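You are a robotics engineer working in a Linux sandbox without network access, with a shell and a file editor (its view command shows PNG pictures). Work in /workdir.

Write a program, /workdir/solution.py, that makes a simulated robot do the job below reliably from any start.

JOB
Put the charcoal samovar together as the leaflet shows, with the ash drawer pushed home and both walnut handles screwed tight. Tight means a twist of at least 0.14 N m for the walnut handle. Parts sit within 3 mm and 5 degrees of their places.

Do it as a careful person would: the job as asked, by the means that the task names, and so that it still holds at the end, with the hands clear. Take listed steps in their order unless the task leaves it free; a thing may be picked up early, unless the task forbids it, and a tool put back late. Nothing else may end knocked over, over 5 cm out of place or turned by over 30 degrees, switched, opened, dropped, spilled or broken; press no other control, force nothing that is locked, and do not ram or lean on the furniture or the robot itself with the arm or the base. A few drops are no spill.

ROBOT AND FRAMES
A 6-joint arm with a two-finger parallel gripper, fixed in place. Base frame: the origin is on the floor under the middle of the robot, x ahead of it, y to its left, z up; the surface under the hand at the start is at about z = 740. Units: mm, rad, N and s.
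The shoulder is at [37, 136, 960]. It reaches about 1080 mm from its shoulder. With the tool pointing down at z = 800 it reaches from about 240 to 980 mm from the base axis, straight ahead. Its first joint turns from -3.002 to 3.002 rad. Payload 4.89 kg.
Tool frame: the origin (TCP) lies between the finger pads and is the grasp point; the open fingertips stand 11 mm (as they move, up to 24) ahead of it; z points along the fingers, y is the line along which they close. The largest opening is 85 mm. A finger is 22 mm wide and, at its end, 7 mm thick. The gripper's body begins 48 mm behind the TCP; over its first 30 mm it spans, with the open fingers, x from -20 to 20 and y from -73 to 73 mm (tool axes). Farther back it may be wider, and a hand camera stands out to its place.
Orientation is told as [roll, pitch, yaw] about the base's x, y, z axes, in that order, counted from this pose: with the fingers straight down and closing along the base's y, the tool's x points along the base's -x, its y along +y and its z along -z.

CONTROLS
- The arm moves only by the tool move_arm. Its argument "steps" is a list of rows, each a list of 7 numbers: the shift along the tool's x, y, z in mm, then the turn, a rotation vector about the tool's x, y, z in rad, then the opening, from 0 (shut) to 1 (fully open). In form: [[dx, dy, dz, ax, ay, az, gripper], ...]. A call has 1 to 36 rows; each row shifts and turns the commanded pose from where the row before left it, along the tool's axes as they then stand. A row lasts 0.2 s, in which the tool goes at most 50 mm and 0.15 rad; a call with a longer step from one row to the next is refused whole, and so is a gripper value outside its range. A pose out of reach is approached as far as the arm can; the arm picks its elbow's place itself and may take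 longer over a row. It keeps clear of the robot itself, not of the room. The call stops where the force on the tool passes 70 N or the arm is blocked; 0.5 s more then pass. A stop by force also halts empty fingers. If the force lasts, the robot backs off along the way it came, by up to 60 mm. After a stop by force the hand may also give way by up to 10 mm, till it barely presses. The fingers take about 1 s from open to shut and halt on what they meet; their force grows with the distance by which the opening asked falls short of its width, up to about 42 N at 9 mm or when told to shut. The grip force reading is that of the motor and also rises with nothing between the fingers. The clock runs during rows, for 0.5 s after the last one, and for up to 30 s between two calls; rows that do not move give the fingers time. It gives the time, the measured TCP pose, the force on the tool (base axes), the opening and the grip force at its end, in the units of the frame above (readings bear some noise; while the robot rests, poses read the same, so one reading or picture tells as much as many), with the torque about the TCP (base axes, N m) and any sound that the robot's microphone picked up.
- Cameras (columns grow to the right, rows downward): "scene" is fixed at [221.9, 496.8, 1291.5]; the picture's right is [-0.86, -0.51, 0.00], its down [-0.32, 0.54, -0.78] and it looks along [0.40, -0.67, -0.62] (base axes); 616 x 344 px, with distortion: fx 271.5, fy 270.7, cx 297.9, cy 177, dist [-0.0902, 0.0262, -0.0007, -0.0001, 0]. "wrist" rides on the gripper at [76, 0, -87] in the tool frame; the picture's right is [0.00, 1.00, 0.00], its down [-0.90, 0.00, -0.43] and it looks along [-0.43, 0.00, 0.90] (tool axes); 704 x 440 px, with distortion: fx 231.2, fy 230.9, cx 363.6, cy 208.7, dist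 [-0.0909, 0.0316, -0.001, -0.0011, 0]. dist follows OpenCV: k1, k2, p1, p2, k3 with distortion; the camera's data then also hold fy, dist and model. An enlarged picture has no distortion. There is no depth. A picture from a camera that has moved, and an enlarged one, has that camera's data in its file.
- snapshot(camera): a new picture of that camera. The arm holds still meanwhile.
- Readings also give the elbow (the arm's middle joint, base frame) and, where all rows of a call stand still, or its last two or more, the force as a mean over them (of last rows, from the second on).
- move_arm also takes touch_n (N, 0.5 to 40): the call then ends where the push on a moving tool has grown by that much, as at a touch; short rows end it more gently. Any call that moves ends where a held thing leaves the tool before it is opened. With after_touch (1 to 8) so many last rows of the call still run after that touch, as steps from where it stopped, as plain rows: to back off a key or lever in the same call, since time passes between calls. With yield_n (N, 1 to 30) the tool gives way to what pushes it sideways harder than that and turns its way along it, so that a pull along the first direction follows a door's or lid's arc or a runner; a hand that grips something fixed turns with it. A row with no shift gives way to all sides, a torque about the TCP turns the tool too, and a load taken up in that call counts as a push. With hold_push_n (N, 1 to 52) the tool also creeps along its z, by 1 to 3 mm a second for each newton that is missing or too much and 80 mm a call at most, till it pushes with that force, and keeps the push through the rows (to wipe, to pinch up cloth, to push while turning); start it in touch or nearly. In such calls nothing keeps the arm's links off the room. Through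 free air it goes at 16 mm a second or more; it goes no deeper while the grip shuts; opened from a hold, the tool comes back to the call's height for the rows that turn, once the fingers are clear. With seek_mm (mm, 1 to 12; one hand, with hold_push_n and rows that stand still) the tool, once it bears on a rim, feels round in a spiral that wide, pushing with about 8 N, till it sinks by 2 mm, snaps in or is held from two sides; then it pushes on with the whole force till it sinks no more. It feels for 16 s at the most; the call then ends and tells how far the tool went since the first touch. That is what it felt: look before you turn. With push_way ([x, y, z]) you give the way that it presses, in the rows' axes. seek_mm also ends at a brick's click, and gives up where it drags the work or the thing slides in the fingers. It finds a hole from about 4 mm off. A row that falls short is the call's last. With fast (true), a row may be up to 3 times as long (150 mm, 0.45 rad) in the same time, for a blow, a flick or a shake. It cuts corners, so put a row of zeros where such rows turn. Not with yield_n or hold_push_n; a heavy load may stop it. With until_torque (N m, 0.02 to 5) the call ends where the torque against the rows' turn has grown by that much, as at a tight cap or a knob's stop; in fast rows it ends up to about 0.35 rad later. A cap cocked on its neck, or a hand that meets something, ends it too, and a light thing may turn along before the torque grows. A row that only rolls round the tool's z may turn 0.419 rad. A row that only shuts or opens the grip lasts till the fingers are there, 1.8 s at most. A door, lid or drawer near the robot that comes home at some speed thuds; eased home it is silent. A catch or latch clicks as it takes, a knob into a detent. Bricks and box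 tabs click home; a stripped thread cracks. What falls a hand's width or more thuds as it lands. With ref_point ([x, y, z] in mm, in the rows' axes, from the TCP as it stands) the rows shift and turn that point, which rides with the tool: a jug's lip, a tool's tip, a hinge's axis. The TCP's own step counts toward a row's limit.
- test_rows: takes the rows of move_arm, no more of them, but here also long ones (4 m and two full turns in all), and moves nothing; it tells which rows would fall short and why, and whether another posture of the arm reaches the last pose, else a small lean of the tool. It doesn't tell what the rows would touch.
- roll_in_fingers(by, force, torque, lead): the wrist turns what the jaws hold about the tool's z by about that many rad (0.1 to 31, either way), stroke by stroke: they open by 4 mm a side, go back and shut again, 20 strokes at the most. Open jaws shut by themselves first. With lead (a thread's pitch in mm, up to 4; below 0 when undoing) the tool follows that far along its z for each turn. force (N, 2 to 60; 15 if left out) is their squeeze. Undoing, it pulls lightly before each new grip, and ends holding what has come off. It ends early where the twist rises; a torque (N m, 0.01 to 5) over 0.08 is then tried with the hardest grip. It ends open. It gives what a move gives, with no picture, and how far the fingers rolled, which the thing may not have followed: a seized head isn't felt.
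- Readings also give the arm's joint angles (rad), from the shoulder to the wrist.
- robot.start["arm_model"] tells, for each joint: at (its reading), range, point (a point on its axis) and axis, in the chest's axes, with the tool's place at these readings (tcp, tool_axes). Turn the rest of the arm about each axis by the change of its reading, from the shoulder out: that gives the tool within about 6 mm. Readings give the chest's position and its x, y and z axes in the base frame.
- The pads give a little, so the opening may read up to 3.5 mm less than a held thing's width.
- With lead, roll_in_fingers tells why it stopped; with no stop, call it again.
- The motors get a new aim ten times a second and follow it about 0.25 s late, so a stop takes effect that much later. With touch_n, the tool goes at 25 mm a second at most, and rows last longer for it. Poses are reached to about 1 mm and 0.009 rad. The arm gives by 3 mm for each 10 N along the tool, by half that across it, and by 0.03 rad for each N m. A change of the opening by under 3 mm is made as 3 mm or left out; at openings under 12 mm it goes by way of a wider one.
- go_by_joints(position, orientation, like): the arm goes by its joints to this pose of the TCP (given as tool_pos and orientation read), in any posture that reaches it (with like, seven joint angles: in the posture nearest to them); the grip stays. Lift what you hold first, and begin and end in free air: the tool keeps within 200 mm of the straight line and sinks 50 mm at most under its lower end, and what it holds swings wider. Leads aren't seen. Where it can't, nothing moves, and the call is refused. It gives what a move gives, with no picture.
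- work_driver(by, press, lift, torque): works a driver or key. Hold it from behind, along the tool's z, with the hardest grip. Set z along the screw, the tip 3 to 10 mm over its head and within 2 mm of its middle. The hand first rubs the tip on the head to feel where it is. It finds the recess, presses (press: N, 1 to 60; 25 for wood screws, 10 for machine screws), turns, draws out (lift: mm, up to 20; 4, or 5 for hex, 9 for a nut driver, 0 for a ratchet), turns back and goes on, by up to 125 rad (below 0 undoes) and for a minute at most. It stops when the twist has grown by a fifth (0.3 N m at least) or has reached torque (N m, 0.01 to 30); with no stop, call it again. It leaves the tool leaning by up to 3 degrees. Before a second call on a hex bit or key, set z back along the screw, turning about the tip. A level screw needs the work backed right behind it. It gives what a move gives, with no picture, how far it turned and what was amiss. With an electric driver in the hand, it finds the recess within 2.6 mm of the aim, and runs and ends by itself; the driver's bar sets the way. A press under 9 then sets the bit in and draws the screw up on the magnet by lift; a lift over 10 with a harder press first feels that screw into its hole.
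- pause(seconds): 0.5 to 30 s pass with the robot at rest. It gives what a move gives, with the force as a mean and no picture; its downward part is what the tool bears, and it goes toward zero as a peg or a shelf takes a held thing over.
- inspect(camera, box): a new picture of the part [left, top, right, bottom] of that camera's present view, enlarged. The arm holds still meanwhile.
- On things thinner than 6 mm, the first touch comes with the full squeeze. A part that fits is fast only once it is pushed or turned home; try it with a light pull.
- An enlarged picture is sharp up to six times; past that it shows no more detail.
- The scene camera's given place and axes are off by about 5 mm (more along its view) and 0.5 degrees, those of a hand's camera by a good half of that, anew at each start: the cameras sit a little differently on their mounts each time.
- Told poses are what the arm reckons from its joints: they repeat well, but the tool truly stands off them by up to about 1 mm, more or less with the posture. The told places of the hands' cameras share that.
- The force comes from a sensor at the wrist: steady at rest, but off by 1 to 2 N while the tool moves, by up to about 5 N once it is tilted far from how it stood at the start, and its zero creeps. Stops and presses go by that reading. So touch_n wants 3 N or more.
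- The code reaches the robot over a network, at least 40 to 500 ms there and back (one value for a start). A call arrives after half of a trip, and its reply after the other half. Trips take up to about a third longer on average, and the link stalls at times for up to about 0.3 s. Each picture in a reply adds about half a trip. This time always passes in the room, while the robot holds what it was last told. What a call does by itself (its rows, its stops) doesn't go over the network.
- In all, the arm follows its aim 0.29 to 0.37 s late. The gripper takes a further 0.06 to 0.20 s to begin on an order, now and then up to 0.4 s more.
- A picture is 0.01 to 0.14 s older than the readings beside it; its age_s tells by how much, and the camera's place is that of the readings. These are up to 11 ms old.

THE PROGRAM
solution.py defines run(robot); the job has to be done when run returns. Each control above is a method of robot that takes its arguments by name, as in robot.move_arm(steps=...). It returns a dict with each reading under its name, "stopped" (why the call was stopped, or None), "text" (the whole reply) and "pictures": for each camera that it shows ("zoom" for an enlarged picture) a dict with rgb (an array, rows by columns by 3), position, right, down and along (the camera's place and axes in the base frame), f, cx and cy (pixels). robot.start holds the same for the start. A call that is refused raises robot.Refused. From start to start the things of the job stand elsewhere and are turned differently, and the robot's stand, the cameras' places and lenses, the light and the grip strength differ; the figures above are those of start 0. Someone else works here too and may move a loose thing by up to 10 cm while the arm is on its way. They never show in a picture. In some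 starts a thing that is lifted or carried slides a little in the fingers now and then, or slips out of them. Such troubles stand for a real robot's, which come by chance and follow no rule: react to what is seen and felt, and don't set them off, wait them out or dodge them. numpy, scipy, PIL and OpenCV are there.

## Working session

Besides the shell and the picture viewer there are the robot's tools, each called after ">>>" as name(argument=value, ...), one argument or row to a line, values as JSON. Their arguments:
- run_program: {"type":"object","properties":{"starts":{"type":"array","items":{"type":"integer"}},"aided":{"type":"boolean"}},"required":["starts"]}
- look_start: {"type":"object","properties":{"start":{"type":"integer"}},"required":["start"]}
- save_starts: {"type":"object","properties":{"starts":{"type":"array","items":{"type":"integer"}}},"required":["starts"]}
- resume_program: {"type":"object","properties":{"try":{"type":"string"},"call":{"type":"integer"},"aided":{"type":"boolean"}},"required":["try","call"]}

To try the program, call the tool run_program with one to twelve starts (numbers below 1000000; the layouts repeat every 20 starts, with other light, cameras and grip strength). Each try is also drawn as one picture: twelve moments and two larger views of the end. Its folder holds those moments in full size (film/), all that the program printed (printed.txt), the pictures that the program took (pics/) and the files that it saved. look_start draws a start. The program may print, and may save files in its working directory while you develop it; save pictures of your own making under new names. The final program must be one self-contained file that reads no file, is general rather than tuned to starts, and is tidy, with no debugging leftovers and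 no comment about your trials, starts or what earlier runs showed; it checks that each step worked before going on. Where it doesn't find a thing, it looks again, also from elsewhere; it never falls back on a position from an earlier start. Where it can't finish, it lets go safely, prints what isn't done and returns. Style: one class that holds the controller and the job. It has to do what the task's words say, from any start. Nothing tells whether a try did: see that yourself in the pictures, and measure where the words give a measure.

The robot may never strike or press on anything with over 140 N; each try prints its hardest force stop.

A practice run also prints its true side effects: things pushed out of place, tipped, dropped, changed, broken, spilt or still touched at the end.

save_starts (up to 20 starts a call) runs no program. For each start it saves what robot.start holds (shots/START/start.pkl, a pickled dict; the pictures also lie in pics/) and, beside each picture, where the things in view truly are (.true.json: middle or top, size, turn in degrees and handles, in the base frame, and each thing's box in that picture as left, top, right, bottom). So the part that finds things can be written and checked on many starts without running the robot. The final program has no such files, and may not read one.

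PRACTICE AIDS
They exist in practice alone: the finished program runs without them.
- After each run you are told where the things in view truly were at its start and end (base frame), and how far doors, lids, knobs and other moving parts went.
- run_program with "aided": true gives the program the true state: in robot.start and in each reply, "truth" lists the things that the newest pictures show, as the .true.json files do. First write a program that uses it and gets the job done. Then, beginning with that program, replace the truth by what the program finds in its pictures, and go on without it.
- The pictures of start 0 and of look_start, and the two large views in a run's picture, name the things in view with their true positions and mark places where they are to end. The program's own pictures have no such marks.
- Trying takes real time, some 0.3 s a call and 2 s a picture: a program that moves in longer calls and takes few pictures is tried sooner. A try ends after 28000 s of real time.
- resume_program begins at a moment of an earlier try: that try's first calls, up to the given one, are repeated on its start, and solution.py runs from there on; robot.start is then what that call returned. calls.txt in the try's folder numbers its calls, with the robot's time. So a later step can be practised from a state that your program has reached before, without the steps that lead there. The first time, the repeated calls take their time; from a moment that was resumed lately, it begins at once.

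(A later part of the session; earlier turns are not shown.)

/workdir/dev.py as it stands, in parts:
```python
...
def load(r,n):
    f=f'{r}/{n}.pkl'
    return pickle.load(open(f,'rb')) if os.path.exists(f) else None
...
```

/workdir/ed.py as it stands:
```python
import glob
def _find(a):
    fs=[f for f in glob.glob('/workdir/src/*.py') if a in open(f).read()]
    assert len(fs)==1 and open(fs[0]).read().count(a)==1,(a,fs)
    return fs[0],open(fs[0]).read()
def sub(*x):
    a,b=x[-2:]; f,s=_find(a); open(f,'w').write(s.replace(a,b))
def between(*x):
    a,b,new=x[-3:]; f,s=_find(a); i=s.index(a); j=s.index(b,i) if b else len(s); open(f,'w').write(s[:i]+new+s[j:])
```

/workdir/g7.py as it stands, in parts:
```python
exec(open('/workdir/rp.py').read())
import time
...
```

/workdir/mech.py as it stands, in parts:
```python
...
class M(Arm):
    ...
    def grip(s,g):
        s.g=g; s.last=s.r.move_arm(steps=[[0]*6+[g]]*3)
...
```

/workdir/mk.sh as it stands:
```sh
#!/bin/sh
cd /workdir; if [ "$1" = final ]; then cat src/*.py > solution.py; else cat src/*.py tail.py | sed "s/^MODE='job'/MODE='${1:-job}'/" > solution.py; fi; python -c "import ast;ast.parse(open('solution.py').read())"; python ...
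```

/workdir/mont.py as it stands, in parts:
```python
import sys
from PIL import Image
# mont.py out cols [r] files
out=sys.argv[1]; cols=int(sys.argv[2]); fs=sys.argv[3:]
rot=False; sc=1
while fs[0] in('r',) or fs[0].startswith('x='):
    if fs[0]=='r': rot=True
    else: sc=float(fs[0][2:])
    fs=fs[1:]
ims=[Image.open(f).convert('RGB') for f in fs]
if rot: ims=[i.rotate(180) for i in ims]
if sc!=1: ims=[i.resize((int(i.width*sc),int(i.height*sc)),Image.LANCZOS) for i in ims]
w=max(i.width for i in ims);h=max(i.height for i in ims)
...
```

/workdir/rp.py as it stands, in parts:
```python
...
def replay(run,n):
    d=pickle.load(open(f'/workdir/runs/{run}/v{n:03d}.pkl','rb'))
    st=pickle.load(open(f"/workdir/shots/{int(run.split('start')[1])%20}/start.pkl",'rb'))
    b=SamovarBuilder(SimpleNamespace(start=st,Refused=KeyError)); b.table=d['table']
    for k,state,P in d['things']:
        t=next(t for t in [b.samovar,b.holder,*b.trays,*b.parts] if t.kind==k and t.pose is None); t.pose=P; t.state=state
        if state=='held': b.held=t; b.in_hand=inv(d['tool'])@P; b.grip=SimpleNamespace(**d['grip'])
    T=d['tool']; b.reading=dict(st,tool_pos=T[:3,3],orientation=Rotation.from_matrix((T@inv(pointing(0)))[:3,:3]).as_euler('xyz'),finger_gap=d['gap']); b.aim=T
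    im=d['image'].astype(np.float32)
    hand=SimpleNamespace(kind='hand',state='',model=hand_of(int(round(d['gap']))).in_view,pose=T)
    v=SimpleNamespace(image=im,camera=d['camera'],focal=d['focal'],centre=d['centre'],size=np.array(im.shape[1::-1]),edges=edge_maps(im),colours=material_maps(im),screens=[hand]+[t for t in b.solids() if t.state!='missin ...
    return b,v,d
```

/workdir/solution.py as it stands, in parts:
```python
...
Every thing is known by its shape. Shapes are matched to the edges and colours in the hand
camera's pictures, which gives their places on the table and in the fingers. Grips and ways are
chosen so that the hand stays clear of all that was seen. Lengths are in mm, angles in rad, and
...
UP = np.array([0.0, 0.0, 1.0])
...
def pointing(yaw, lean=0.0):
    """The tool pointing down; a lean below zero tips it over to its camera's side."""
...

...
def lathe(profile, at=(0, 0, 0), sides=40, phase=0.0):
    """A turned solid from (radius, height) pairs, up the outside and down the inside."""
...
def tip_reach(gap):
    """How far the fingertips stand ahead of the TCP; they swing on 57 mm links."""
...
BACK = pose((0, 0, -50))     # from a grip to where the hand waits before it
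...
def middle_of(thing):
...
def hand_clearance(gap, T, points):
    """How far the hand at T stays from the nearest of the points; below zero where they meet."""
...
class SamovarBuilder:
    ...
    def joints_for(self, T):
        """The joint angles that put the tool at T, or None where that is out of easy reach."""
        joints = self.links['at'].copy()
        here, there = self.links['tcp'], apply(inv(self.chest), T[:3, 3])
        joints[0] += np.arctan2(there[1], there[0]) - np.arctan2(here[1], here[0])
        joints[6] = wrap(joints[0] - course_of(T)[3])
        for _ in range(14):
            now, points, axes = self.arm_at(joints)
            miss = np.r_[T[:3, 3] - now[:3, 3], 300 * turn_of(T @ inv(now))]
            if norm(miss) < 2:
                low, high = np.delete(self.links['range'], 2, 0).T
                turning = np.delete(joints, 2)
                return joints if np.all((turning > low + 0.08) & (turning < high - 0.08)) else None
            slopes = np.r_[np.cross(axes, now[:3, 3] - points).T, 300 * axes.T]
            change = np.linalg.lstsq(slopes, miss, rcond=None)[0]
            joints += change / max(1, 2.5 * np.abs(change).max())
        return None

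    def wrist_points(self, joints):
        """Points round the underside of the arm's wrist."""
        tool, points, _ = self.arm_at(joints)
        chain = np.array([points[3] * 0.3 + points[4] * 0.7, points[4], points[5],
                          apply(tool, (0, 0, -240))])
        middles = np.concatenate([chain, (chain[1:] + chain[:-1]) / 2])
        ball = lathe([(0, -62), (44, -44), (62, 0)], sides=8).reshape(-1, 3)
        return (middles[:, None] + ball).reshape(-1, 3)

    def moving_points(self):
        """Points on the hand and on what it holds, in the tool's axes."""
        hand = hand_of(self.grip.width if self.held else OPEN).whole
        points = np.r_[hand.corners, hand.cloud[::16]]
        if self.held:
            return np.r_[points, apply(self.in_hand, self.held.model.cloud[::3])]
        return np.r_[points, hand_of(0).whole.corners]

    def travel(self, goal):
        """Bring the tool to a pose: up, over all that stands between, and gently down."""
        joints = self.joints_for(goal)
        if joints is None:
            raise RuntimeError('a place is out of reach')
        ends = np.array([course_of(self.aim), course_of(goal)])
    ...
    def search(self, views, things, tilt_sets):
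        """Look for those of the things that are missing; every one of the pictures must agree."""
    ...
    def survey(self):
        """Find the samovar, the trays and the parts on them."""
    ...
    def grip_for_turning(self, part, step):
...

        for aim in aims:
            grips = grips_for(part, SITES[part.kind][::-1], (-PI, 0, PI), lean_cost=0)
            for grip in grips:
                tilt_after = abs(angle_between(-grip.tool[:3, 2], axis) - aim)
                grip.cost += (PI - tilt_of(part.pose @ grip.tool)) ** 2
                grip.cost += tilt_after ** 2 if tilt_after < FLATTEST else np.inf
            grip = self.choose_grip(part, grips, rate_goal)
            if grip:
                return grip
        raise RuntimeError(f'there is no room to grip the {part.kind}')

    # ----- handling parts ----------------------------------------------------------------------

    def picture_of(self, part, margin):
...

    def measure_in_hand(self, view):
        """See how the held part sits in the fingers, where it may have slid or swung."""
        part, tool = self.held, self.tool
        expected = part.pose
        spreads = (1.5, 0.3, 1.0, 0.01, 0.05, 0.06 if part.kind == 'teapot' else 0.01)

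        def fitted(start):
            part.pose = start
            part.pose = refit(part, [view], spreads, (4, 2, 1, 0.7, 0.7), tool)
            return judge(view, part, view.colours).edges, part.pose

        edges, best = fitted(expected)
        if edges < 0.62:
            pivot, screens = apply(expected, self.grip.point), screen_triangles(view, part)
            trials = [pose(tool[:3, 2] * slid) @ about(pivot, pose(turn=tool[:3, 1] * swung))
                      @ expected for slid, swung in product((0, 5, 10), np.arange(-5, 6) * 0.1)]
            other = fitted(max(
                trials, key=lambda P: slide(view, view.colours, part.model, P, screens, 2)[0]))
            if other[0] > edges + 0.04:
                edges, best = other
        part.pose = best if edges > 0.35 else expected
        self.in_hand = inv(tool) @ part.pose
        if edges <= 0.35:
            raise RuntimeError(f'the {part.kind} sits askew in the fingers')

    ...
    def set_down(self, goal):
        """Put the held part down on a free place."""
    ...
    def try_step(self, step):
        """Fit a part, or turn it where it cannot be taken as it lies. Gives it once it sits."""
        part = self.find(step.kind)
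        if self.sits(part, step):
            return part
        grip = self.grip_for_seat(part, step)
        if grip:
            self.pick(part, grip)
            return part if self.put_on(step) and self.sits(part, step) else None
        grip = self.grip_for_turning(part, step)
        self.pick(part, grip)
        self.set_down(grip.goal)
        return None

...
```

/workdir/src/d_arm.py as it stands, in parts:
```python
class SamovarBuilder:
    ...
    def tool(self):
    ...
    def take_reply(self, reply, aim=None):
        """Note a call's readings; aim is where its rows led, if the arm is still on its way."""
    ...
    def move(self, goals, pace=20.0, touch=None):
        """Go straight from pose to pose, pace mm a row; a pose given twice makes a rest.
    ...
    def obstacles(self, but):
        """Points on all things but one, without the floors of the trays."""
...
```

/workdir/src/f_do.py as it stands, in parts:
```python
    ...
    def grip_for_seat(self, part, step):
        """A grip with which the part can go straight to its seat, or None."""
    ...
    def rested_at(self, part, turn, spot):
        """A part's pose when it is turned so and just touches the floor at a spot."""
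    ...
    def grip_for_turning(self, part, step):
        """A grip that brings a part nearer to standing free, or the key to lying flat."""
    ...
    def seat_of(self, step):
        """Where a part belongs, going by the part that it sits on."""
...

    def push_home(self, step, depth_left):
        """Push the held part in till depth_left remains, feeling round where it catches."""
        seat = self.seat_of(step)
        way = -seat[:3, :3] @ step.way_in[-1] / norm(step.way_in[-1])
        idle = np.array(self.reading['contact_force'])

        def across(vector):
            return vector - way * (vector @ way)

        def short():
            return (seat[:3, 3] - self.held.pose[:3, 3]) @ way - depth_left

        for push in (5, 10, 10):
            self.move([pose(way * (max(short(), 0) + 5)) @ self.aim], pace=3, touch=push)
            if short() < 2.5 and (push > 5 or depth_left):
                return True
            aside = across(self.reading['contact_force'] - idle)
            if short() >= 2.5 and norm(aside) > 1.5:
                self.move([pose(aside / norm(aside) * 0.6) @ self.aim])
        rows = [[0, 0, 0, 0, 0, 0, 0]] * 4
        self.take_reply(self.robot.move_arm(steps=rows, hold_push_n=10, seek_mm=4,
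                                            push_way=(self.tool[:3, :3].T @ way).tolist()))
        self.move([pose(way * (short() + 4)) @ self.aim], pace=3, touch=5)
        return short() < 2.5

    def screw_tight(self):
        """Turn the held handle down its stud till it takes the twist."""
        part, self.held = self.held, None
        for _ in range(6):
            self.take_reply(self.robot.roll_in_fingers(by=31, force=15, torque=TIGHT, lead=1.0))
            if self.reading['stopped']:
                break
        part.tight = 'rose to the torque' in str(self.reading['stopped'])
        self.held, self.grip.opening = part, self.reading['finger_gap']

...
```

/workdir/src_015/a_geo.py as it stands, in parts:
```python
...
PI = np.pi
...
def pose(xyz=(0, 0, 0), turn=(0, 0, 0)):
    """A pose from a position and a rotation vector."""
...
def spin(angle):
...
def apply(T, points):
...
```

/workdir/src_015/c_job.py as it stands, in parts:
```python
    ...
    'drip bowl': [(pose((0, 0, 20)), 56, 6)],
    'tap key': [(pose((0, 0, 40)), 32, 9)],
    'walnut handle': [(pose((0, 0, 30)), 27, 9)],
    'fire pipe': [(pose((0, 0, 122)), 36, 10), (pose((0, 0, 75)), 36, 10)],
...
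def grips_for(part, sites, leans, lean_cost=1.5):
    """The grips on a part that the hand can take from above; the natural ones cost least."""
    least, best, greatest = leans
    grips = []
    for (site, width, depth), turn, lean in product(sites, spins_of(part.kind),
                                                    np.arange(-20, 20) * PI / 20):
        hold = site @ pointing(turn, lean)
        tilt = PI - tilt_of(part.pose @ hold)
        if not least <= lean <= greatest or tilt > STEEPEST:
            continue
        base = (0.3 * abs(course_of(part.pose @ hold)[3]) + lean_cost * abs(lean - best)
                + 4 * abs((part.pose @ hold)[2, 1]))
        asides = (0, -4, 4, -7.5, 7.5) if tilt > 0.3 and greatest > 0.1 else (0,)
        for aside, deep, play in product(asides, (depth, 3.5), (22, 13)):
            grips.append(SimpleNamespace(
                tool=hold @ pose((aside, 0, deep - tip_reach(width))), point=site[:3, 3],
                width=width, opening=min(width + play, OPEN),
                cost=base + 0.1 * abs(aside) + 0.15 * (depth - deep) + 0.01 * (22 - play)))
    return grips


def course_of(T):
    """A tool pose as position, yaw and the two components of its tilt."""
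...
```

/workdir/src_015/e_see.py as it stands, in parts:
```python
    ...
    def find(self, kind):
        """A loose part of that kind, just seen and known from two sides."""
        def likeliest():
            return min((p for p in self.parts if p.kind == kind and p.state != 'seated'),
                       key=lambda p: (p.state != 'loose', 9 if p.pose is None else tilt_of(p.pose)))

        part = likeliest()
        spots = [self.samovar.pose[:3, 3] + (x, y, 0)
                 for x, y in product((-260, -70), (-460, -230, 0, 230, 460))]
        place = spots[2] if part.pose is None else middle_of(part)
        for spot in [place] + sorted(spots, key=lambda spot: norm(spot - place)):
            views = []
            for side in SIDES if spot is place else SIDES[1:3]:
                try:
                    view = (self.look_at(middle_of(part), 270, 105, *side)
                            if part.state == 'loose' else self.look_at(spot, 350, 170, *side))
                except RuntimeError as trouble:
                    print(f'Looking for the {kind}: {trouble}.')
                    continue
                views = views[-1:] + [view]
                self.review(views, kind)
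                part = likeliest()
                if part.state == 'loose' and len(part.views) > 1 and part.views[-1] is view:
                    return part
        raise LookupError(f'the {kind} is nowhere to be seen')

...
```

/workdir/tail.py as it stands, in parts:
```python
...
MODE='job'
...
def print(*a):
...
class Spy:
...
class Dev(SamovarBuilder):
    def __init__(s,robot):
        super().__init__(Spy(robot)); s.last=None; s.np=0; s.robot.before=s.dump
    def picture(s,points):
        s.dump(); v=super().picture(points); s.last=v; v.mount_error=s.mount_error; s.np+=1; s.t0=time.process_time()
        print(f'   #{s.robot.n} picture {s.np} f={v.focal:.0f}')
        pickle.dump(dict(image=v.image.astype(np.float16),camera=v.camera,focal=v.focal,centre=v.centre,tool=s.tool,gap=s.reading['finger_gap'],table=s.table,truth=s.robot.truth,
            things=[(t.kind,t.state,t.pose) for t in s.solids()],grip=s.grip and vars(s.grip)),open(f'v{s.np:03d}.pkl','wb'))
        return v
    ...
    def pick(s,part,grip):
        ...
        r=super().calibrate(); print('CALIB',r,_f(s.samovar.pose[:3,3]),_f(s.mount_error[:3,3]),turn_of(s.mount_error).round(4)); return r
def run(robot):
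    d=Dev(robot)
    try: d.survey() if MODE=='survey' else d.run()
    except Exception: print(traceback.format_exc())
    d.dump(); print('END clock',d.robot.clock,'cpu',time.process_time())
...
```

View /workdir/m.png

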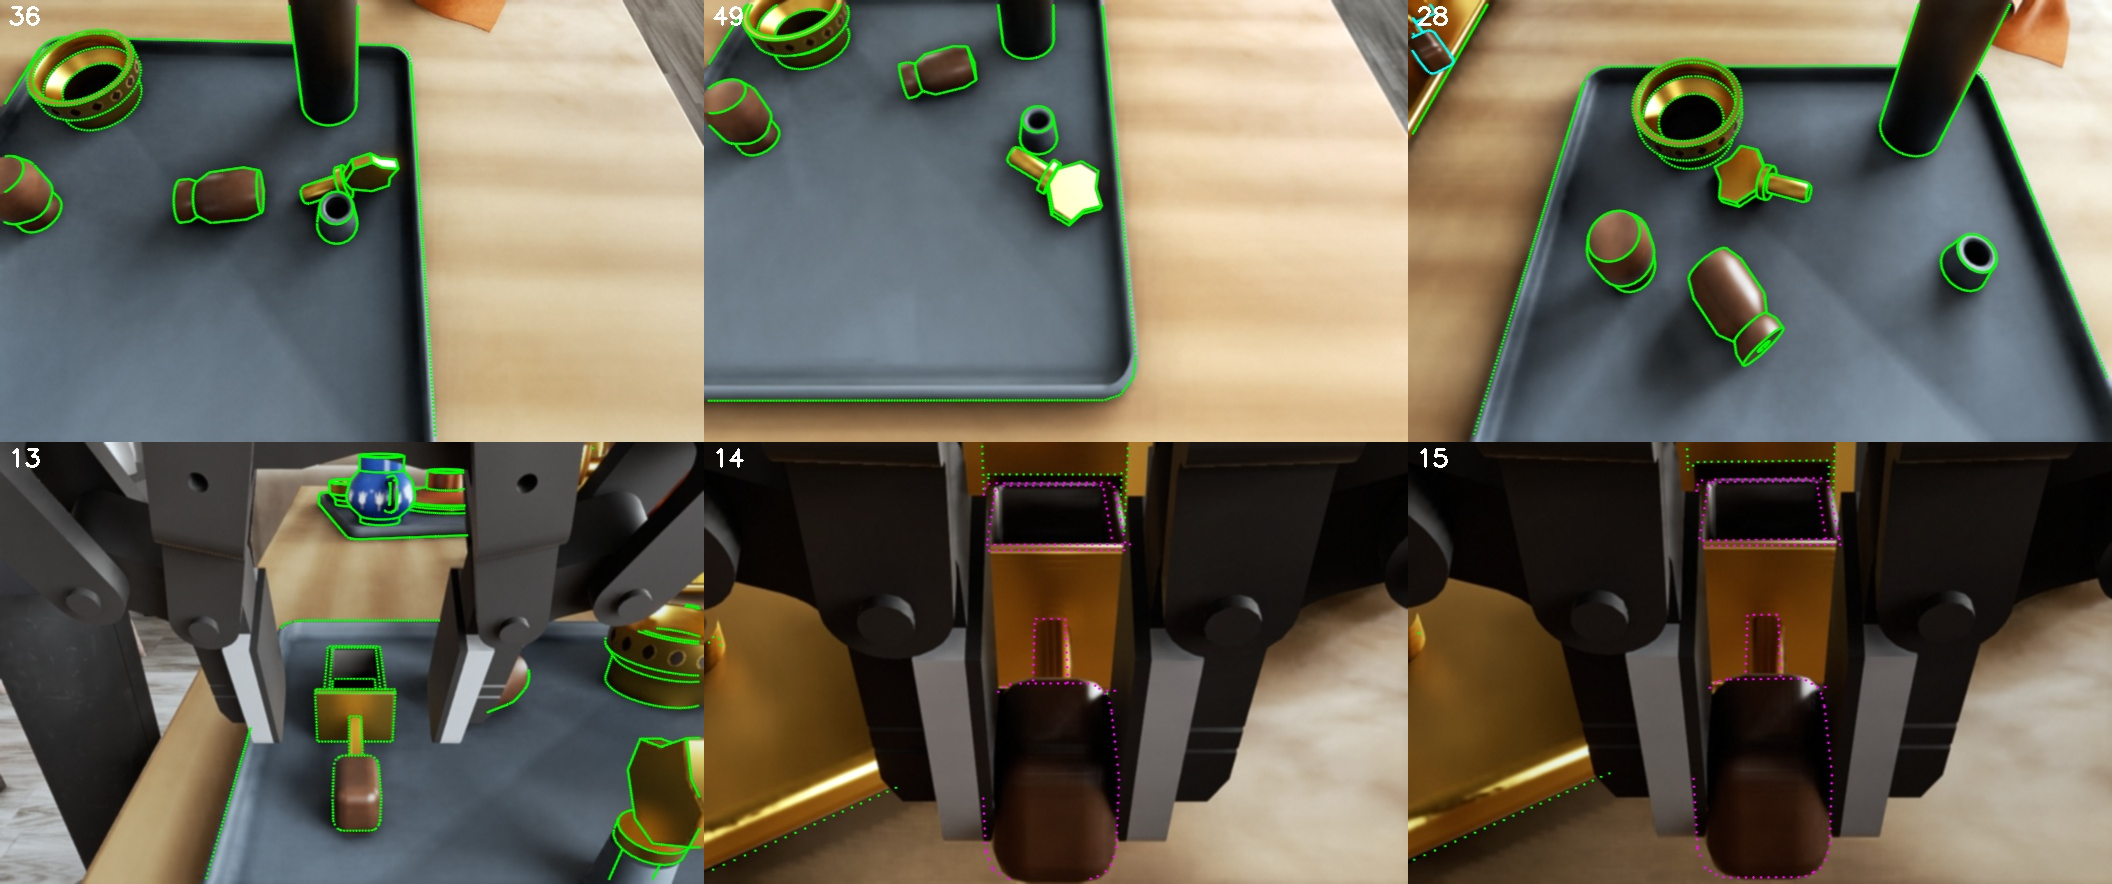

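```bash
cd /workdir; python - <<'E'
from ed import *
sub("""    'tap key': [(pose((0, 0, 40)), 32, 9)],
""","""    'tap key': [(pose((0, 0, 40)), 32, 9), (pose((0, 0, 40), (0, 0, PI / 2)), 6, 9),
                (pose((0, 0, 27.6), (PI / 2, 0, 0)), 55, 5),
                *((pose((0, 0, z), (0, 0, k * PI / 4)), 10, 5) for z in (3, 10) for k in range(4))],
""")
between("    def push_home(self","    def screw_tight",'''    def push_home(self, step, depth_left):
        """Push the held part in till depth_left remains, feeling round where it catches."""
        seat, length = self.seat_of(step), norm(step.way_in[-1])
        way = -seat[:3, :3] @ step.way_in[-1] / length
        slack = max(2.5, 0.12 * length)
        idle = np.array(self.reading['contact_force'])

        def short():
            return (seat[:3, 3] - self.held.pose[:3, 3]) @ way - depth_left

        def press(force):
            self.move([pose(way * (max(short(), 0) + slack + 3)) @ self.aim], pace=3, touch=force)
            return short() < slack

        for force in (5, 10, 10, 10, 10):
            if not press(force):
                push = self.reading['contact_force'] - idle
                aside = push - way * (push @ way)
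                self.move([pose(0.6 * aside / max(norm(aside), 1.5)) @ self.aim])
            elif force > 5 or depth_left:
                return True
        if short() < length - 16:
            return False
        self.take_reply(self.robot.move_arm(steps=[[0] * 7] * 4, hold_push_n=10, seek_mm=4,
                                            push_way=(self.tool[:3, :3].T @ way).tolist()))
        return press(5)

''')
sub("product((-260, -70), (-460, -230, 0, 230, 460))]","product((-260, -70, 140), (-460, -230, 0, 230, 460))]")
E
cat plan.py; cat > k1.py <<'E'
exec(open('/workdir/rp.py').read())
import time
for run,n in (('016_start6',37),('016_start10',50),('016_start15',29)):
    b,v,d=replay(run,n); key=next(p for p in b.parts if p.kind=='tap key'); t0=time.time()
    print(run,key.state,key.pose.round(2)[:3].tolist(),b.grip_for_seat(key,b.steps[2]))
    try:
        g=b.grip_for_turning(key,b.steps[2]); print(g.point,g.width,g.opening,round(g.cost,2),course_of(key.pose@g.tool).round(2),g.goal[:3].round(2).tolist(),time.time()-t0)
    except RuntimeError as e: print(e,time.time()-t0)
E
python k1.py
```

```text
exec(open('/workdir/dev.py').read())
import time
def layout(s):
    T={}
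    for c in ['scene','wrist']:
        for t in json.load(open(f'/workdir/shots/{s}/pics/000_{c}.true.json'))['things']: T[(t['name'],tuple(t['centre']))]=t
    for r in RUNS:
        if int(r.split('start')[1])%20==s: return scene_of(r)
    out=[true_pose(t) for t in T.values() if t['name'] in KIND]
    if s==3 and not any(k=='samovar' for k,_ in out): out.append(('samovar',pose((793,-120,740))))
    return out
def builder(s):
    st=pickle.load(open(f'/workdir/shots/{s}/start.pkl','rb'))
    b=SamovarBuilder(SimpleNamespace(start=st,Refused=KeyError))
    L=layout(s)
    for k,P in L:
        t=next(t for t in [b.samovar,*b.trays,*b.parts] if t.kind==k and t.pose is None)
        t.pose=tidied(k,P); t.state='loose'
        if k=='tap key': b.holder.pose=P; b.holder.state='loose'
    if b.trays[1].pose is None:
        pipe=next(p for p in b.parts if p.kind=='fire pipe'); d=next(p for p in b.parts if p.kind=='ash drawer')
        R=d.pose@spin(-PI/2); R[:3,3]=pipe.pose[:3,3]; b.trays[1].pose=R@pose((-80,80,-4)); b.trays[1].state='loose'
    return b
def show(g,part):
    a=course_of(part.pose@g.tool); c=course_of(g.goal@g.tool)
    return f'cost {g.cost:.2f} open {g.opening} pick yaw {a[3]:.2f} tilt {a[4:].round(2)} -> yaw {c[3]:.2f} tilt {c[4:].round(2)}'
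if __name__=='__main__':
  for s in map(int,sys.argv[1:]):
    b=builder(s); print('== layout',s,[p.kind for p in b.parts if p.pose is None])
    if b.samovar.pose is None: continue
    for step in b.steps:
        ps=sorted([p for p in b.parts if p.kind==step.kind and p.state=='loose'],key=lambda p:tilt_of(p.pose))
        if not ps: print('  no',step.kind); continue
        part=ps[0]
        for it in range(4):
            t=time.time(); g=b.grip_for_seat(part,step)
            if g:
                print(f'  {step.kind:14s} {time.time()-t:.1f}s',show(g,part)); part.pose=g.goal; part.state='seated'; break
            t1=time.time()
            try: g=b.grip_for_turning(part,step)
            except RuntimeError as e: print('  FAIL',step.kind,e); break
            print(f'  {step.kind:14s} TURN {t1-t:.1f}s {time.time()-t1:.1f}s',show(g,part),'tilt after %.2f'%tilt_of(g.goal),'moved',(g.goal[:3,3]-part.pose[:3,3]).round()); part.pose=tidied(part.kind,g.goal)
016_start6 loose [[-0.98, 0.07, 0.17, 498.63], [-0.19, -0.33, -0.93, -422.4], [-0.01, -0.94, 0.33, 747.15]] None
[ 0.  0. 40.] 6 28 2.73 [ 5.0816e+02 -4.7335e+02  7.7550e+02  1.7600e+00  7.5000e-01  1.4000e-01] [[-0.46, -0.38, -0.8, 448.86], [0.46, -0.88, 0.16, -404.49], [-0.76, -0.29, 0.57, 746.38]] 10.12714958190918
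016_start10 loose [[0.1, 0.87, -0.48, 631.55], [0.13, -0.49, -0.86, -430.86], [-0.99, 0.02, -0.16, 756.93]] None
there is no room to grip the tap key 10.117769241333008
016_start15 loose [[0.03, -0.93, 0.36, 481.87], [-0.23, 0.35, 0.91, -469.02], [-0.97, -0.11, -0.2, 756.85]] None
[0. 0. 3.] 10 32 1.07 [ 4.8128e+02 -4.6464e+02  7.7521e+02 -1.9300e+00 -9.0000e-02 -9.0000e-02] [[0.0, 0.0, -1.0, 417.16], [-0.0, -1.0, -0.0, -505.07], [-1.0, -0.0, -0.0, 751.79]] 4.569169282913208
```

```bash
cd /workdir; python - <<'E'
from ed import *
sub("""        asides = (0, -4, 4, -7.5, 7.5) if tilt > 0.3 and greatest > 0.1 else (0,)
        for aside, deep, play in product(asides, (depth, 3.5), (22, 13)):""","""        asides = (0, -4, 4, -7.5, 7.5) if greatest > (0.1 if tilt > 0.3 else 1) else (0,)
        for aside, deep, play in product(asides, (depth, 3.5), (22, 13, 7)):""")
sub("""+ 0.01 * (22 - play)))""","""+ 25 / play ** 2))""")
E
python k1.py; cat > k2.py <<'E'
exec(open('/workdir/rp.py').read())
import time
b,v,d=replay(sys.argv[1],int(sys.argv[2])); key=next(p for p in b.parts if p.kind=='tap key'); rng=np.random.default_rng(int(sys.argv[2]))
tree=cKDTree(b.obstacles(key)); n=0
while n<14:
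    P=b.rested_at(key,spin(rng.random()*6.28)@pose(turn=(0,np.radians(101),0)),b.holder.pose[:3,3]+(*rng.normal(0,25,2),0))
    gap=tree.query(apply(P,key.model.cloud))[0].min()
    if not 1.5<gap<5 or P[2,3]<755 or norm(apply(P,key.model.middle)[:2]-b.holder.pose[:2,3])<14: continue
    n+=1; key.pose=P; t0=time.time(); g=b.grip_for_seat(key,b.steps[2]); how='seat'
    try: g=g or (how:='turn') and b.grip_for_turning(key,b.steps[2]); print(how,g.point,g.width,g.opening,round(g.cost,2),round(time.time()-t0),flush=True)
    except RuntimeError as e: print('FAIL',round(time.time()-t0),flush=True)
E
(python k2.py 016_start6 37 > o1.txt & python k2.py 016_start10 50 > o2.txt; wait); paste o1.txt o2.txt
```

```text
016_start6 loose [[-0.98, 0.07, 0.17, 498.63], [-0.19, -0.33, -0.93, -422.4], [-0.01, -0.94, 0.33, 747.15]] None
[ 0.  0. 40.] 6 28 2.78 [ 5.0816e+02 -4.7335e+02  7.7550e+02  1.7600e+00  7.5000e-01  1.4000e-01] [[-0.46, -0.38, -0.8, 448.86], [0.46, -0.88, 0.16, -404.49], [-0.76, -0.29, 0.57, 746.38]] 21.368832111358643
016_start10 loose [[0.1, 0.87, -0.48, 631.55], [0.13, -0.49, -0.86, -430.86], [-0.99, 0.02, -0.16, 756.93]] None
[ 0.  0. 40.] 32 39 2.52 [ 6.1569e+02 -4.5876e+02  7.7005e+02  1.0600e+00 -1.0000e-02 -2.0000e-02] [[0.0, 0.0, -1.0, 632.15], [-0.0, -1.0, -0.0, -374.65], [-1.0, -0.0, -0.0, 752.83]] 11.247681617736816
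016_start15 loose [[0.03, -0.93, 0.36, 481.87], [-0.23, 0.35, 0.91, -469.02], [-0.97, -0.11, -0.2, 756.85]] None
[0. 0. 3.] 10 32 1.12 [ 4.8128e+02 -4.6464e+02  7.7521e+02 -1.9300e+00 -9.0000e-02 -9.0000e-02] [[0.0, 0.0, -1.0, 417.16], [-0.0, -1.0, -0.0, -505.07], [-1.0, -0.0, -0.0, 751.79]] 4.808291912078857
turn [0. 0. 3.] 10 32 1.22 16	turn [ 0.  0. 40.] 32 45 2.11 13
FAIL 26	turn [ 0.  0. 40.] 32 54 2.09 10
FAIL 25	turn [ 0.  0. 40.] 32 54 2.39 14
turn [ 0.  0. 40.] 32 39 3.43 12	turn [ 0.  0. 40.] 32 54 0.94 2
FAIL 24	turn [0. 0. 3.] 10 17 2.29 29
FAIL 25	turn [ 0.  0. 10.] 10 32 1.32 15
turn [ 0.  0. 40.] 32 54 1.73 7	turn [ 0.  0. 10.] 10 32 0.94 21
turn [ 0.  0. 40.] 32 39 3.8 12	turn [ 0.  0. 40.] 32 45 1.93 13
turn [ 0.  0. 40.] 32 45 3.5 12	FAIL 18
FAIL 25	FAIL 24
turn [ 0.  0. 40.] 32 54 1.77 10	FAIL 23
turn [0. 0. 3.] 10 32 0.64 1	turn [ 0.  0. 10.] 10 32 2.58 16
turn [0. 0. 3.] 10 32 1.63 13	turn [0. 0. 3.] 10 32 1.26 16
FAIL 22	FAIL 25
```

```bash
cd /workdir; python - <<'E'
from ed import *
sub("""        raise RuntimeError(f'there is no room to grip the {part.kind}')
""","""        return None

    def stroke_for(self, part):
        \"\"\"Where the shut fingers can press on a hemmed-in part, and a shift that frees it.\"\"\"
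        others = self.obstacles(part)
        others = others[norm(others - middle_of(part), axis=1) < 250]
        tree = cKDTree(others)
        cloud = apply(part.pose, part.model.cloud)
        tops = cloud[part.model.cloud_normals @ part.pose[2, :3] > 0.8]
        shifts = lathe([(45, 0)], sides=16)[0]
        rooms = [[tree.query(cloud[::3] + shift * share)[0].min() for share in (0.15, 0.3, 0.6, 1)]
                 for shift in shifts]
        strokes = [(0.3 * norm(top - tops.mean(0)) + 2 * abs(yaw) - np.minimum(room, 20).mean(),
                    top, yaw, shift) for shift, room in zip(shifts, rooms)
                   for top in tops[::len(tops) // 25 + 1] for yaw in np.arange(-3, 4) * PI / 6]
        for _, top, yaw, shift in sorted(strokes, key=lambda stroke: stroke[0]):
            T = pose(top + UP * tip_reach(0)) @ pointing(yaw)
            tried = any(norm(B - T) < 6 for B in self.tried)
            if (not tried and hand_clearance(0, T, cloud) > -1.5 and self.joints_for(T) is not None
                    and all(hand_clearance(0, pose(shift * share) @ T, others) > 2
                            for share in (0, 0.3, 0.6, 1))):
                return T, shift
        raise RuntimeError(f'there is no room to get at the {part.kind}')
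""")
sub("""    def measure_in_hand(self, view):""","""    def draw_out(self, part):
        \"\"\"Press lightly on a part that cannot be gripped, and draw it into the open.\"\"\"
        T, shift = self.stroke_for(part)
        self.tried.append(T)
        self.opening = 0
        self.travel(T @ BACK)
        self.move([pose(-5 * UP) @ T], pace=3, touch=3)
        if self.tool[2, 3] < T[2, 3] + 4:
            row = [*(self.tool[:3, :3].T @ shift / 15), 0, 0, 0, 0]
            self.take_reply(self.robot.move_arm(steps=[row] * 15, hold_push_n=4))
            part.pose, part.state = pose(shift) @ part.pose, 'missing'
        self.move([self.aim @ BACK], pace=8)

    def measure_in_hand(self, view):""")
sub("""        self.pick(part, grip)
        self.set_down(grip.goal)
        return None""","""        if grip:
            self.pick(part, grip)
            self.set_down(grip.goal)
        else:
            self.draw_out(part)
        return None""")
s=open('tail.py').read()
s=s.replace("table=s.table,truth","table=s.table,mount_error=s.mount_error,gains=s.gains,call=s.robot.n,start=s.first,seats=[t.seat for t in s.steps],done=[t.part is not None for t in s.steps],truth")
s=s.replace("s.robot.before=s.dump\n","s.robot.before=s.dump; s.first={k:v for k,v in robot.start.items() if k not in('truth','pictures')}; s.first['pictures']={'wrist':dict(s.lens,rgb=np.zeros((*s.lens['rgb'].shape[:2],0)))}\n")
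s=s.replace("""def run(robot):
    d=Dev(robot)
    try: d.survey() if MODE=='survey' else d.run()""","""STATE=None
def resumed(robot):
    import base64; z=pickle.loads(base64.b64decode(STATE)); now=robot.start; robot=Spy(robot); robot.start=z['start']
    d=Dev(robot); d.robot=robot; robot.before=d.dump; d.table=z['table']; d.mount_error=z['mount_error']; d.gains=z['gains']; d.opening=z['gap']
    for k,state,P in z['things']:
        t=next(t for t in [d.samovar,d.holder,*d.trays,*d.parts] if t.kind==k and t.pose is None); t.pose=P; t.state=state; t.tight=state=='seated'; t.taken_at=P
    d.take_reply(robot.pause(seconds=0.5)); d.survey=lambda: None
    for t,P in zip(d.steps,z['seats'] or []): t.seat=P
    d.steps=d.steps[z['span'][0]:z['span'][1]]
    return d
def run(robot):
    d=resumed(robot) if STATE else Dev(robot)
    try: d.survey() if MODE=='survey' else d.run()""")
open('tail.py','w').write(s)
E
cat > res.py <<'E'
# res.py run n first last [mode]: build solution.py to resume at picture n
import sys,pickle,base64,os,re,numpy as np
from scipy.spatial.transform import Rotation
run,n,a,b=sys.argv[1],*map(int,sys.argv[2:5]); os.system('./mk.sh '+(sys.argv[5] if len(sys.argv)>5 else 'job'))
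d=pickle.load(open(f'runs/{run}/v{n:03d}.pkl','rb')); log=open(f'runs/{run}/log.txt').read()
if 'start' not in d:
    st=pickle.load(open(f"shots/{run.split('start')[1]}/start.pkl",'rb')); w=st['pictures']['wrist']; st['pictures']={'wrist':dict(w,rgb=np.zeros((*w['rgb'].shape[:2],0)))}; st.pop('truth',0)
    m=re.findall(r'CALIB True \[.*?\] (\[.*?\]) \[(.*?)\]',log)[-1]; E=np.eye(4); E[:3,3]=eval(m[0]); E[:3,:3]=Rotation.from_rotvec([float(x) for x in m[1].split()]).as_matrix()
    d.update(start=st,mount_error=E,gains=None,seats=None)
d.pop('image'); d.pop('truth'); d.pop('grip'); d['span']=(a,b)
s=open('solution.py').read().replace('\nSTATE=None\n','\nSTATE=%r\n'%base64.b64encode(pickle.dumps(d)).decode()); open('solution.py','w').write(s)
print('call',re.search(r'#(\d+) picture %d '%n,log).group(1))
E
cat > k3.py <<'E'
exec(open('/workdir/rp.py').read())
import time
for run,n in (('016_start6',37),('016_start10',50),('016_start15',29)):
    b,v,d=replay(run,n); key=next(p for p in b.parts if p.kind=='tap key'); t0=time.time()
    T,s=b.stroke_for(key); print(apply(inv(key.pose),apply(T,(0,0,tip_reach(0)))).round(1),course_of(T).round(2),s.round(),time.time()-t0)
E
python k3.py; python res.py 016_start10 49 2 3; sed -i 's/^        grip = self.grip_for_turning(part, step)$/        grip = self.grip_for_turning(part, step) if self.tried else None/' solution.py; grep -n 'if self.tried else' solution.py
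```

```text
[  0.4 -15.9  36.5] [ 503.44 -451.05  798.26   -0.      0.      0.  ] [-45.   0.   0.] 2.424844980239868
[-2.8 -1.3 36.6] [ 612.75 -462.21  777.61   -0.      0.      0.  ] [-17.  42.   0.] 0.11001896858215332
[-2.8  6.  35.6] [ 489.19 -433.96  775.54   -0.      0.      0.  ] [-17. -42.   0.] 0.21680116653442383
call 161
1619:        grip = self.grip_for_turning(part, step) if self.tried else None
```

>>> resume_program(
  try="016_start10",
  call=161,
  aided=true,
)

```text
start 10: the program ran to its end; ended at 649 s after 33 calls; force stops 0; side effects: none; picture: runs/017_start10/film.png
truly, at the start (base frame, mm): ash drawer middle [570.0, -359.0, 756.0], turned -90.0 degrees; drip bowl middle [545.0, 319.0, 758.0], turned -91.0 degrees; fire pipe middle [730.0, -435.0, 811.0], turned -90.0 degrees; tank lid middle [673.0, 279.0, 765.0], turned -91.0 degrees; pierced crown middle [728.0, -285.0, 761.0], turned -90.0 degrees; enamel teapot middle [555.0, 182.0, 778.0], turned -91.0 degrees; enamel teapot lid middle [686.0, 146.0, 759.0], turned -91.0 degrees; tap key middle [650.0, -445.0, 772.0], turned -90.0 degrees; walnut handle middle [650.0, -280.0, 766.0], turned 90.0 degrees; walnut handle middle [692.0, -381.0, 757.0], turned 110.0 degrees
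truly, at the end (base frame, mm): ash drawer middle [813.0, -100.0, 764.0], turned -135.0 degrees; drip bowl middle [716.0, -69.0, 766.0], turned -126.0 degrees; fire pipe middle [730.0, -435.0, 811.0], turned -90.0 degrees; tank lid middle [673.0, 279.0, 765.0], turned -91.0 degrees; pierced crown middle [728.0, -285.0, 761.0], turned -90.0 degrees; enamel teapot middle [555.0, 182.0, 778.0], turned -91.0 degrees; enamel teapot lid middle [686.0, 146.0, 759.0], turned -91.0 degrees; tap key middle [747.0, -70.0, 843.0], turned 94.0 degrees; walnut handle middle [650.0, -280.0, 766.0], turned 90.0 degrees; walnut handle middle [690.0, -382.0, 757.0], turned -160.0 degrees; charcoal samovar middle [801.0, -70.0, 815.0], turned -90.0 degrees; slate fittings tray middle [650.0, -360.0, 752.0], turned -90.0 degrees
The samovar is put together.
END clock 648.3 cpu 17.734370816
```

```bash
cd /workdir; sed -E 's/\| (amovar|holder|tray|drawer|p bowl|handle|e pipe| crown|nk lid|teapot|ot lid):[^|]*//g' runs/017_start10/log.txt | cut -c1-200; python mont.py m.png 3 runs/017_start10/o00[1-9].jpg
```

```text
   #1 t552 pause n0 {'seconds': 0.5} [594.6, -455.2, 933.3] [-0.004, -0.3, -0.005] F[-2.0, 0.2, 0.5] gap 85.2   
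   #2 t554 move_arm n8  [595.5, -455.1, 933.1] [-0.003, -0.3, 0.003] F[-1.9, 0.1, 0.6] gap 85.2   
   #3 picture 1 f=482
      cpu 0.3 | ap key:l s1.00 e0.69 c0.29 d[-0.4, 0.3, 0.3] t101/101 
   #4 t558 move_arm n14  [601.3, -471.6, 933.0] [0.003, -0.309, 0.795] F[-1.7, 0.6, -0.7] gap 85.2   
   #5 picture 2 f=481
      cpu 1.6 | ap key:l s1.00 e0.71 c0.98 d[-0.1, 0.1, 0.3] t102/101 
   #6 t565 move_arm n14  [613.4, -462.7, 924.5] [-0.005, -0.004, 0.009] F[-0.2, 1.4, 0.0] gap 0.0   
   #7 t570 move_arm n21 {'touch_n': 8} [613.6, -462.6, 826.3] [0.0, 0.004, -0.009] F[-0.7, 0.4, 0.5] gap 0.0   
   #8 t575 move_arm n20 {'touch_n': 3} [613.6, -462.3, 779.0] [0.002, 0.003, 0.0] F[0.0, 0.3, 1.3] gap 0.0  stopped in row 20: the force on the tool changed by as much as was ask 
   #9 t578 move_arm n15 {'hold_push_n': 4} [597.5, -421.0, 777.9] [-0.002, 0.003, 0.0] F[-0.2, -2.2, 1.5] gap 0.0   
   #10 t581 move_arm n8  [596.9, -420.4, 826.9] [0.0, 0.003, 0.0] F[0.5, 0.0, -0.8] gap 0.0   
   #11 t584 move_arm n12  [542.2, -412.4, 1004.2] [-0.004, -0.3, 0.0] F[-0.7, -0.2, -0.9] gap 85.2   
   #12 picture 3 f=385
      cpu 0.2 
   #13 t588 move_arm n14  [559.7, -456.8, 1004.4] [0.0, -0.302, 0.801] F[-1.6, 0.1, -0.5] gap 85.2   
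   #14 picture 4 f=386
PICK tap key [627.6, -396.8, 754.7] tilt 1.64 cost 3.41 open 45 [-2.16  0.7  -0.5 ] -> [ 0.    0.   -0.78]
      cpu 12.4 | ap key:l s1.00 e0.70 c0.98 d[-1.0, -1.6, 0.7] t94/101 
   #15 t609 move_arm n31  [577.2, -468.1, 925.2] [0.031, 0.862, -2.152] F[-3.7, 0.5, -1.6] gap 45.3   
   #16 t615 move_arm n26 {'touch_n': 8} [577.3, -468.0, 802.5] [0.04, 0.855, -2.145] F[-4.8, 0.9, -0.9] gap 45.3   
   #17 picture 5 f=902
      cpu 0.1 | ap key:l s1.00 e0.77 c0.95 d[-1.1, -0.5, 0.3] t104/101
   #18 t617 move_arm n5  [579.9, -462.7, 785.6] [0.045, 1.025, -2.133] F[-6.1, 0.1, -2.2] gap 45.3   
   #19 t620 move_arm n9 {'touch_n': 6} [597.6, -439.1, 766.7] [0.06, 1.018, -2.131] F[-5.5, 0.7, -1.5] gap 45.3   
   #20 t621 move_arm n2  [597.5, -439.1, 766.7] [0.06, 1.018, -2.131] F[-5.5, 0.8, -1.5] gap 32.5   
   #21 t628 move_arm n30  [726.1, -70.1, 952.7] [0.007, -0.791, 0.002] F[-4.6, -0.5, -1.3] gap 32.5   
   #22 t632 move_arm n12 {'touch_n': 8} [727.9, -69.8, 898.0] [0.005, -0.782, 0.003] F[-4.3, -0.6, -0.1] gap 32.5   
   #23 picture 6 f=394
      in hand shift [-0.2, 0.1, 1.3] turn [-0.001  0.002  0.001]
      samovar True [-1.7, 0.1, -0.0] 0.0003
      cpu 0.2 | ap key:h s1.00 e0.69 c0.98 d[0.7, 0.5, 0.1] t1/2
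   #24 t633 move_arm n2 {'touch_n': 8} [724.4, -70.5, 896.3] [0.007, -0.791, 0.002] F[-4.0, -0.8, -1.0] gap 32.5   
   #25 picture 7 f=407
      in hand shift [-0.0, 0.0, 0.6] turn [-0.002 -0.     0.001]
      samovar True [-0.2, 0.1, -0.1] 0.0006
      cpu 0.2 | ap key:h s1.00 e0.67 c0.97 d[0.8, -0.2, -0.8] t0/2
   #26 t635 move_arm n2 {'touch_n': 8} [724.4, -70.5, 896.3] [0.007, -0.791, 0.002] F[-3.9, -0.8, -0.9] gap 32.5   
   #27 t638 move_arm n14 {'touch_n': 5} [725.0, -70.0, 865.6] [-0.003, -0.792, 0.011] F[-2.1, 0.1, -1.4] gap 32.5  stopped in row 13: the force on the tool changed by as much as was ask 
   #28 t640 move_arm n4 {'touch_n': 10} [724.7, -70.1, 864.6] [-0.005, -0.803, 0.014] F[-1.2, 1.3, 7.9] gap 32.5   
      push_home True off seat [1.4, 0.1, -0.8]
   #29 t642 move_arm n2  [724.8, -70.2, 864.7] [-0.005, -0.803, 0.012] F[-4.2, -0.5, -0.7] gap 45.3   
   #30 t644 move_arm n9  [688.8, -70.5, 894.6] [0.004, -0.787, 0.007] F[-3.9, -1.3, -0.2] gap 45.3   
   #31 picture 8 f=491
      samovar True [0.0, 0.0, 0.0] -0.0
SEATED True tap key off [-0.6, -0.1, -0.4] [ 0.003 -0.001  0.058]
      cpu 0.2 | ap key:s s0.77 e0.71 c0.97 d[-2.3, -0.3, 0.1] t0/0
   #32 t648 move_arm n13  [625.5, -141.7, 1105.4] [-0.007, -0.745, 0.398] F[-4.0, -0.4, -0.9] gap 85.2   
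   #33 picture 9 f=378
The samovar is put together.
      cpu 0.1 | ap key:s s0.83 e0.58 c0.98 d[-2.3, -0.3, 0.1] t0/0 
END clock 648.3 cpu 17.734370816
```

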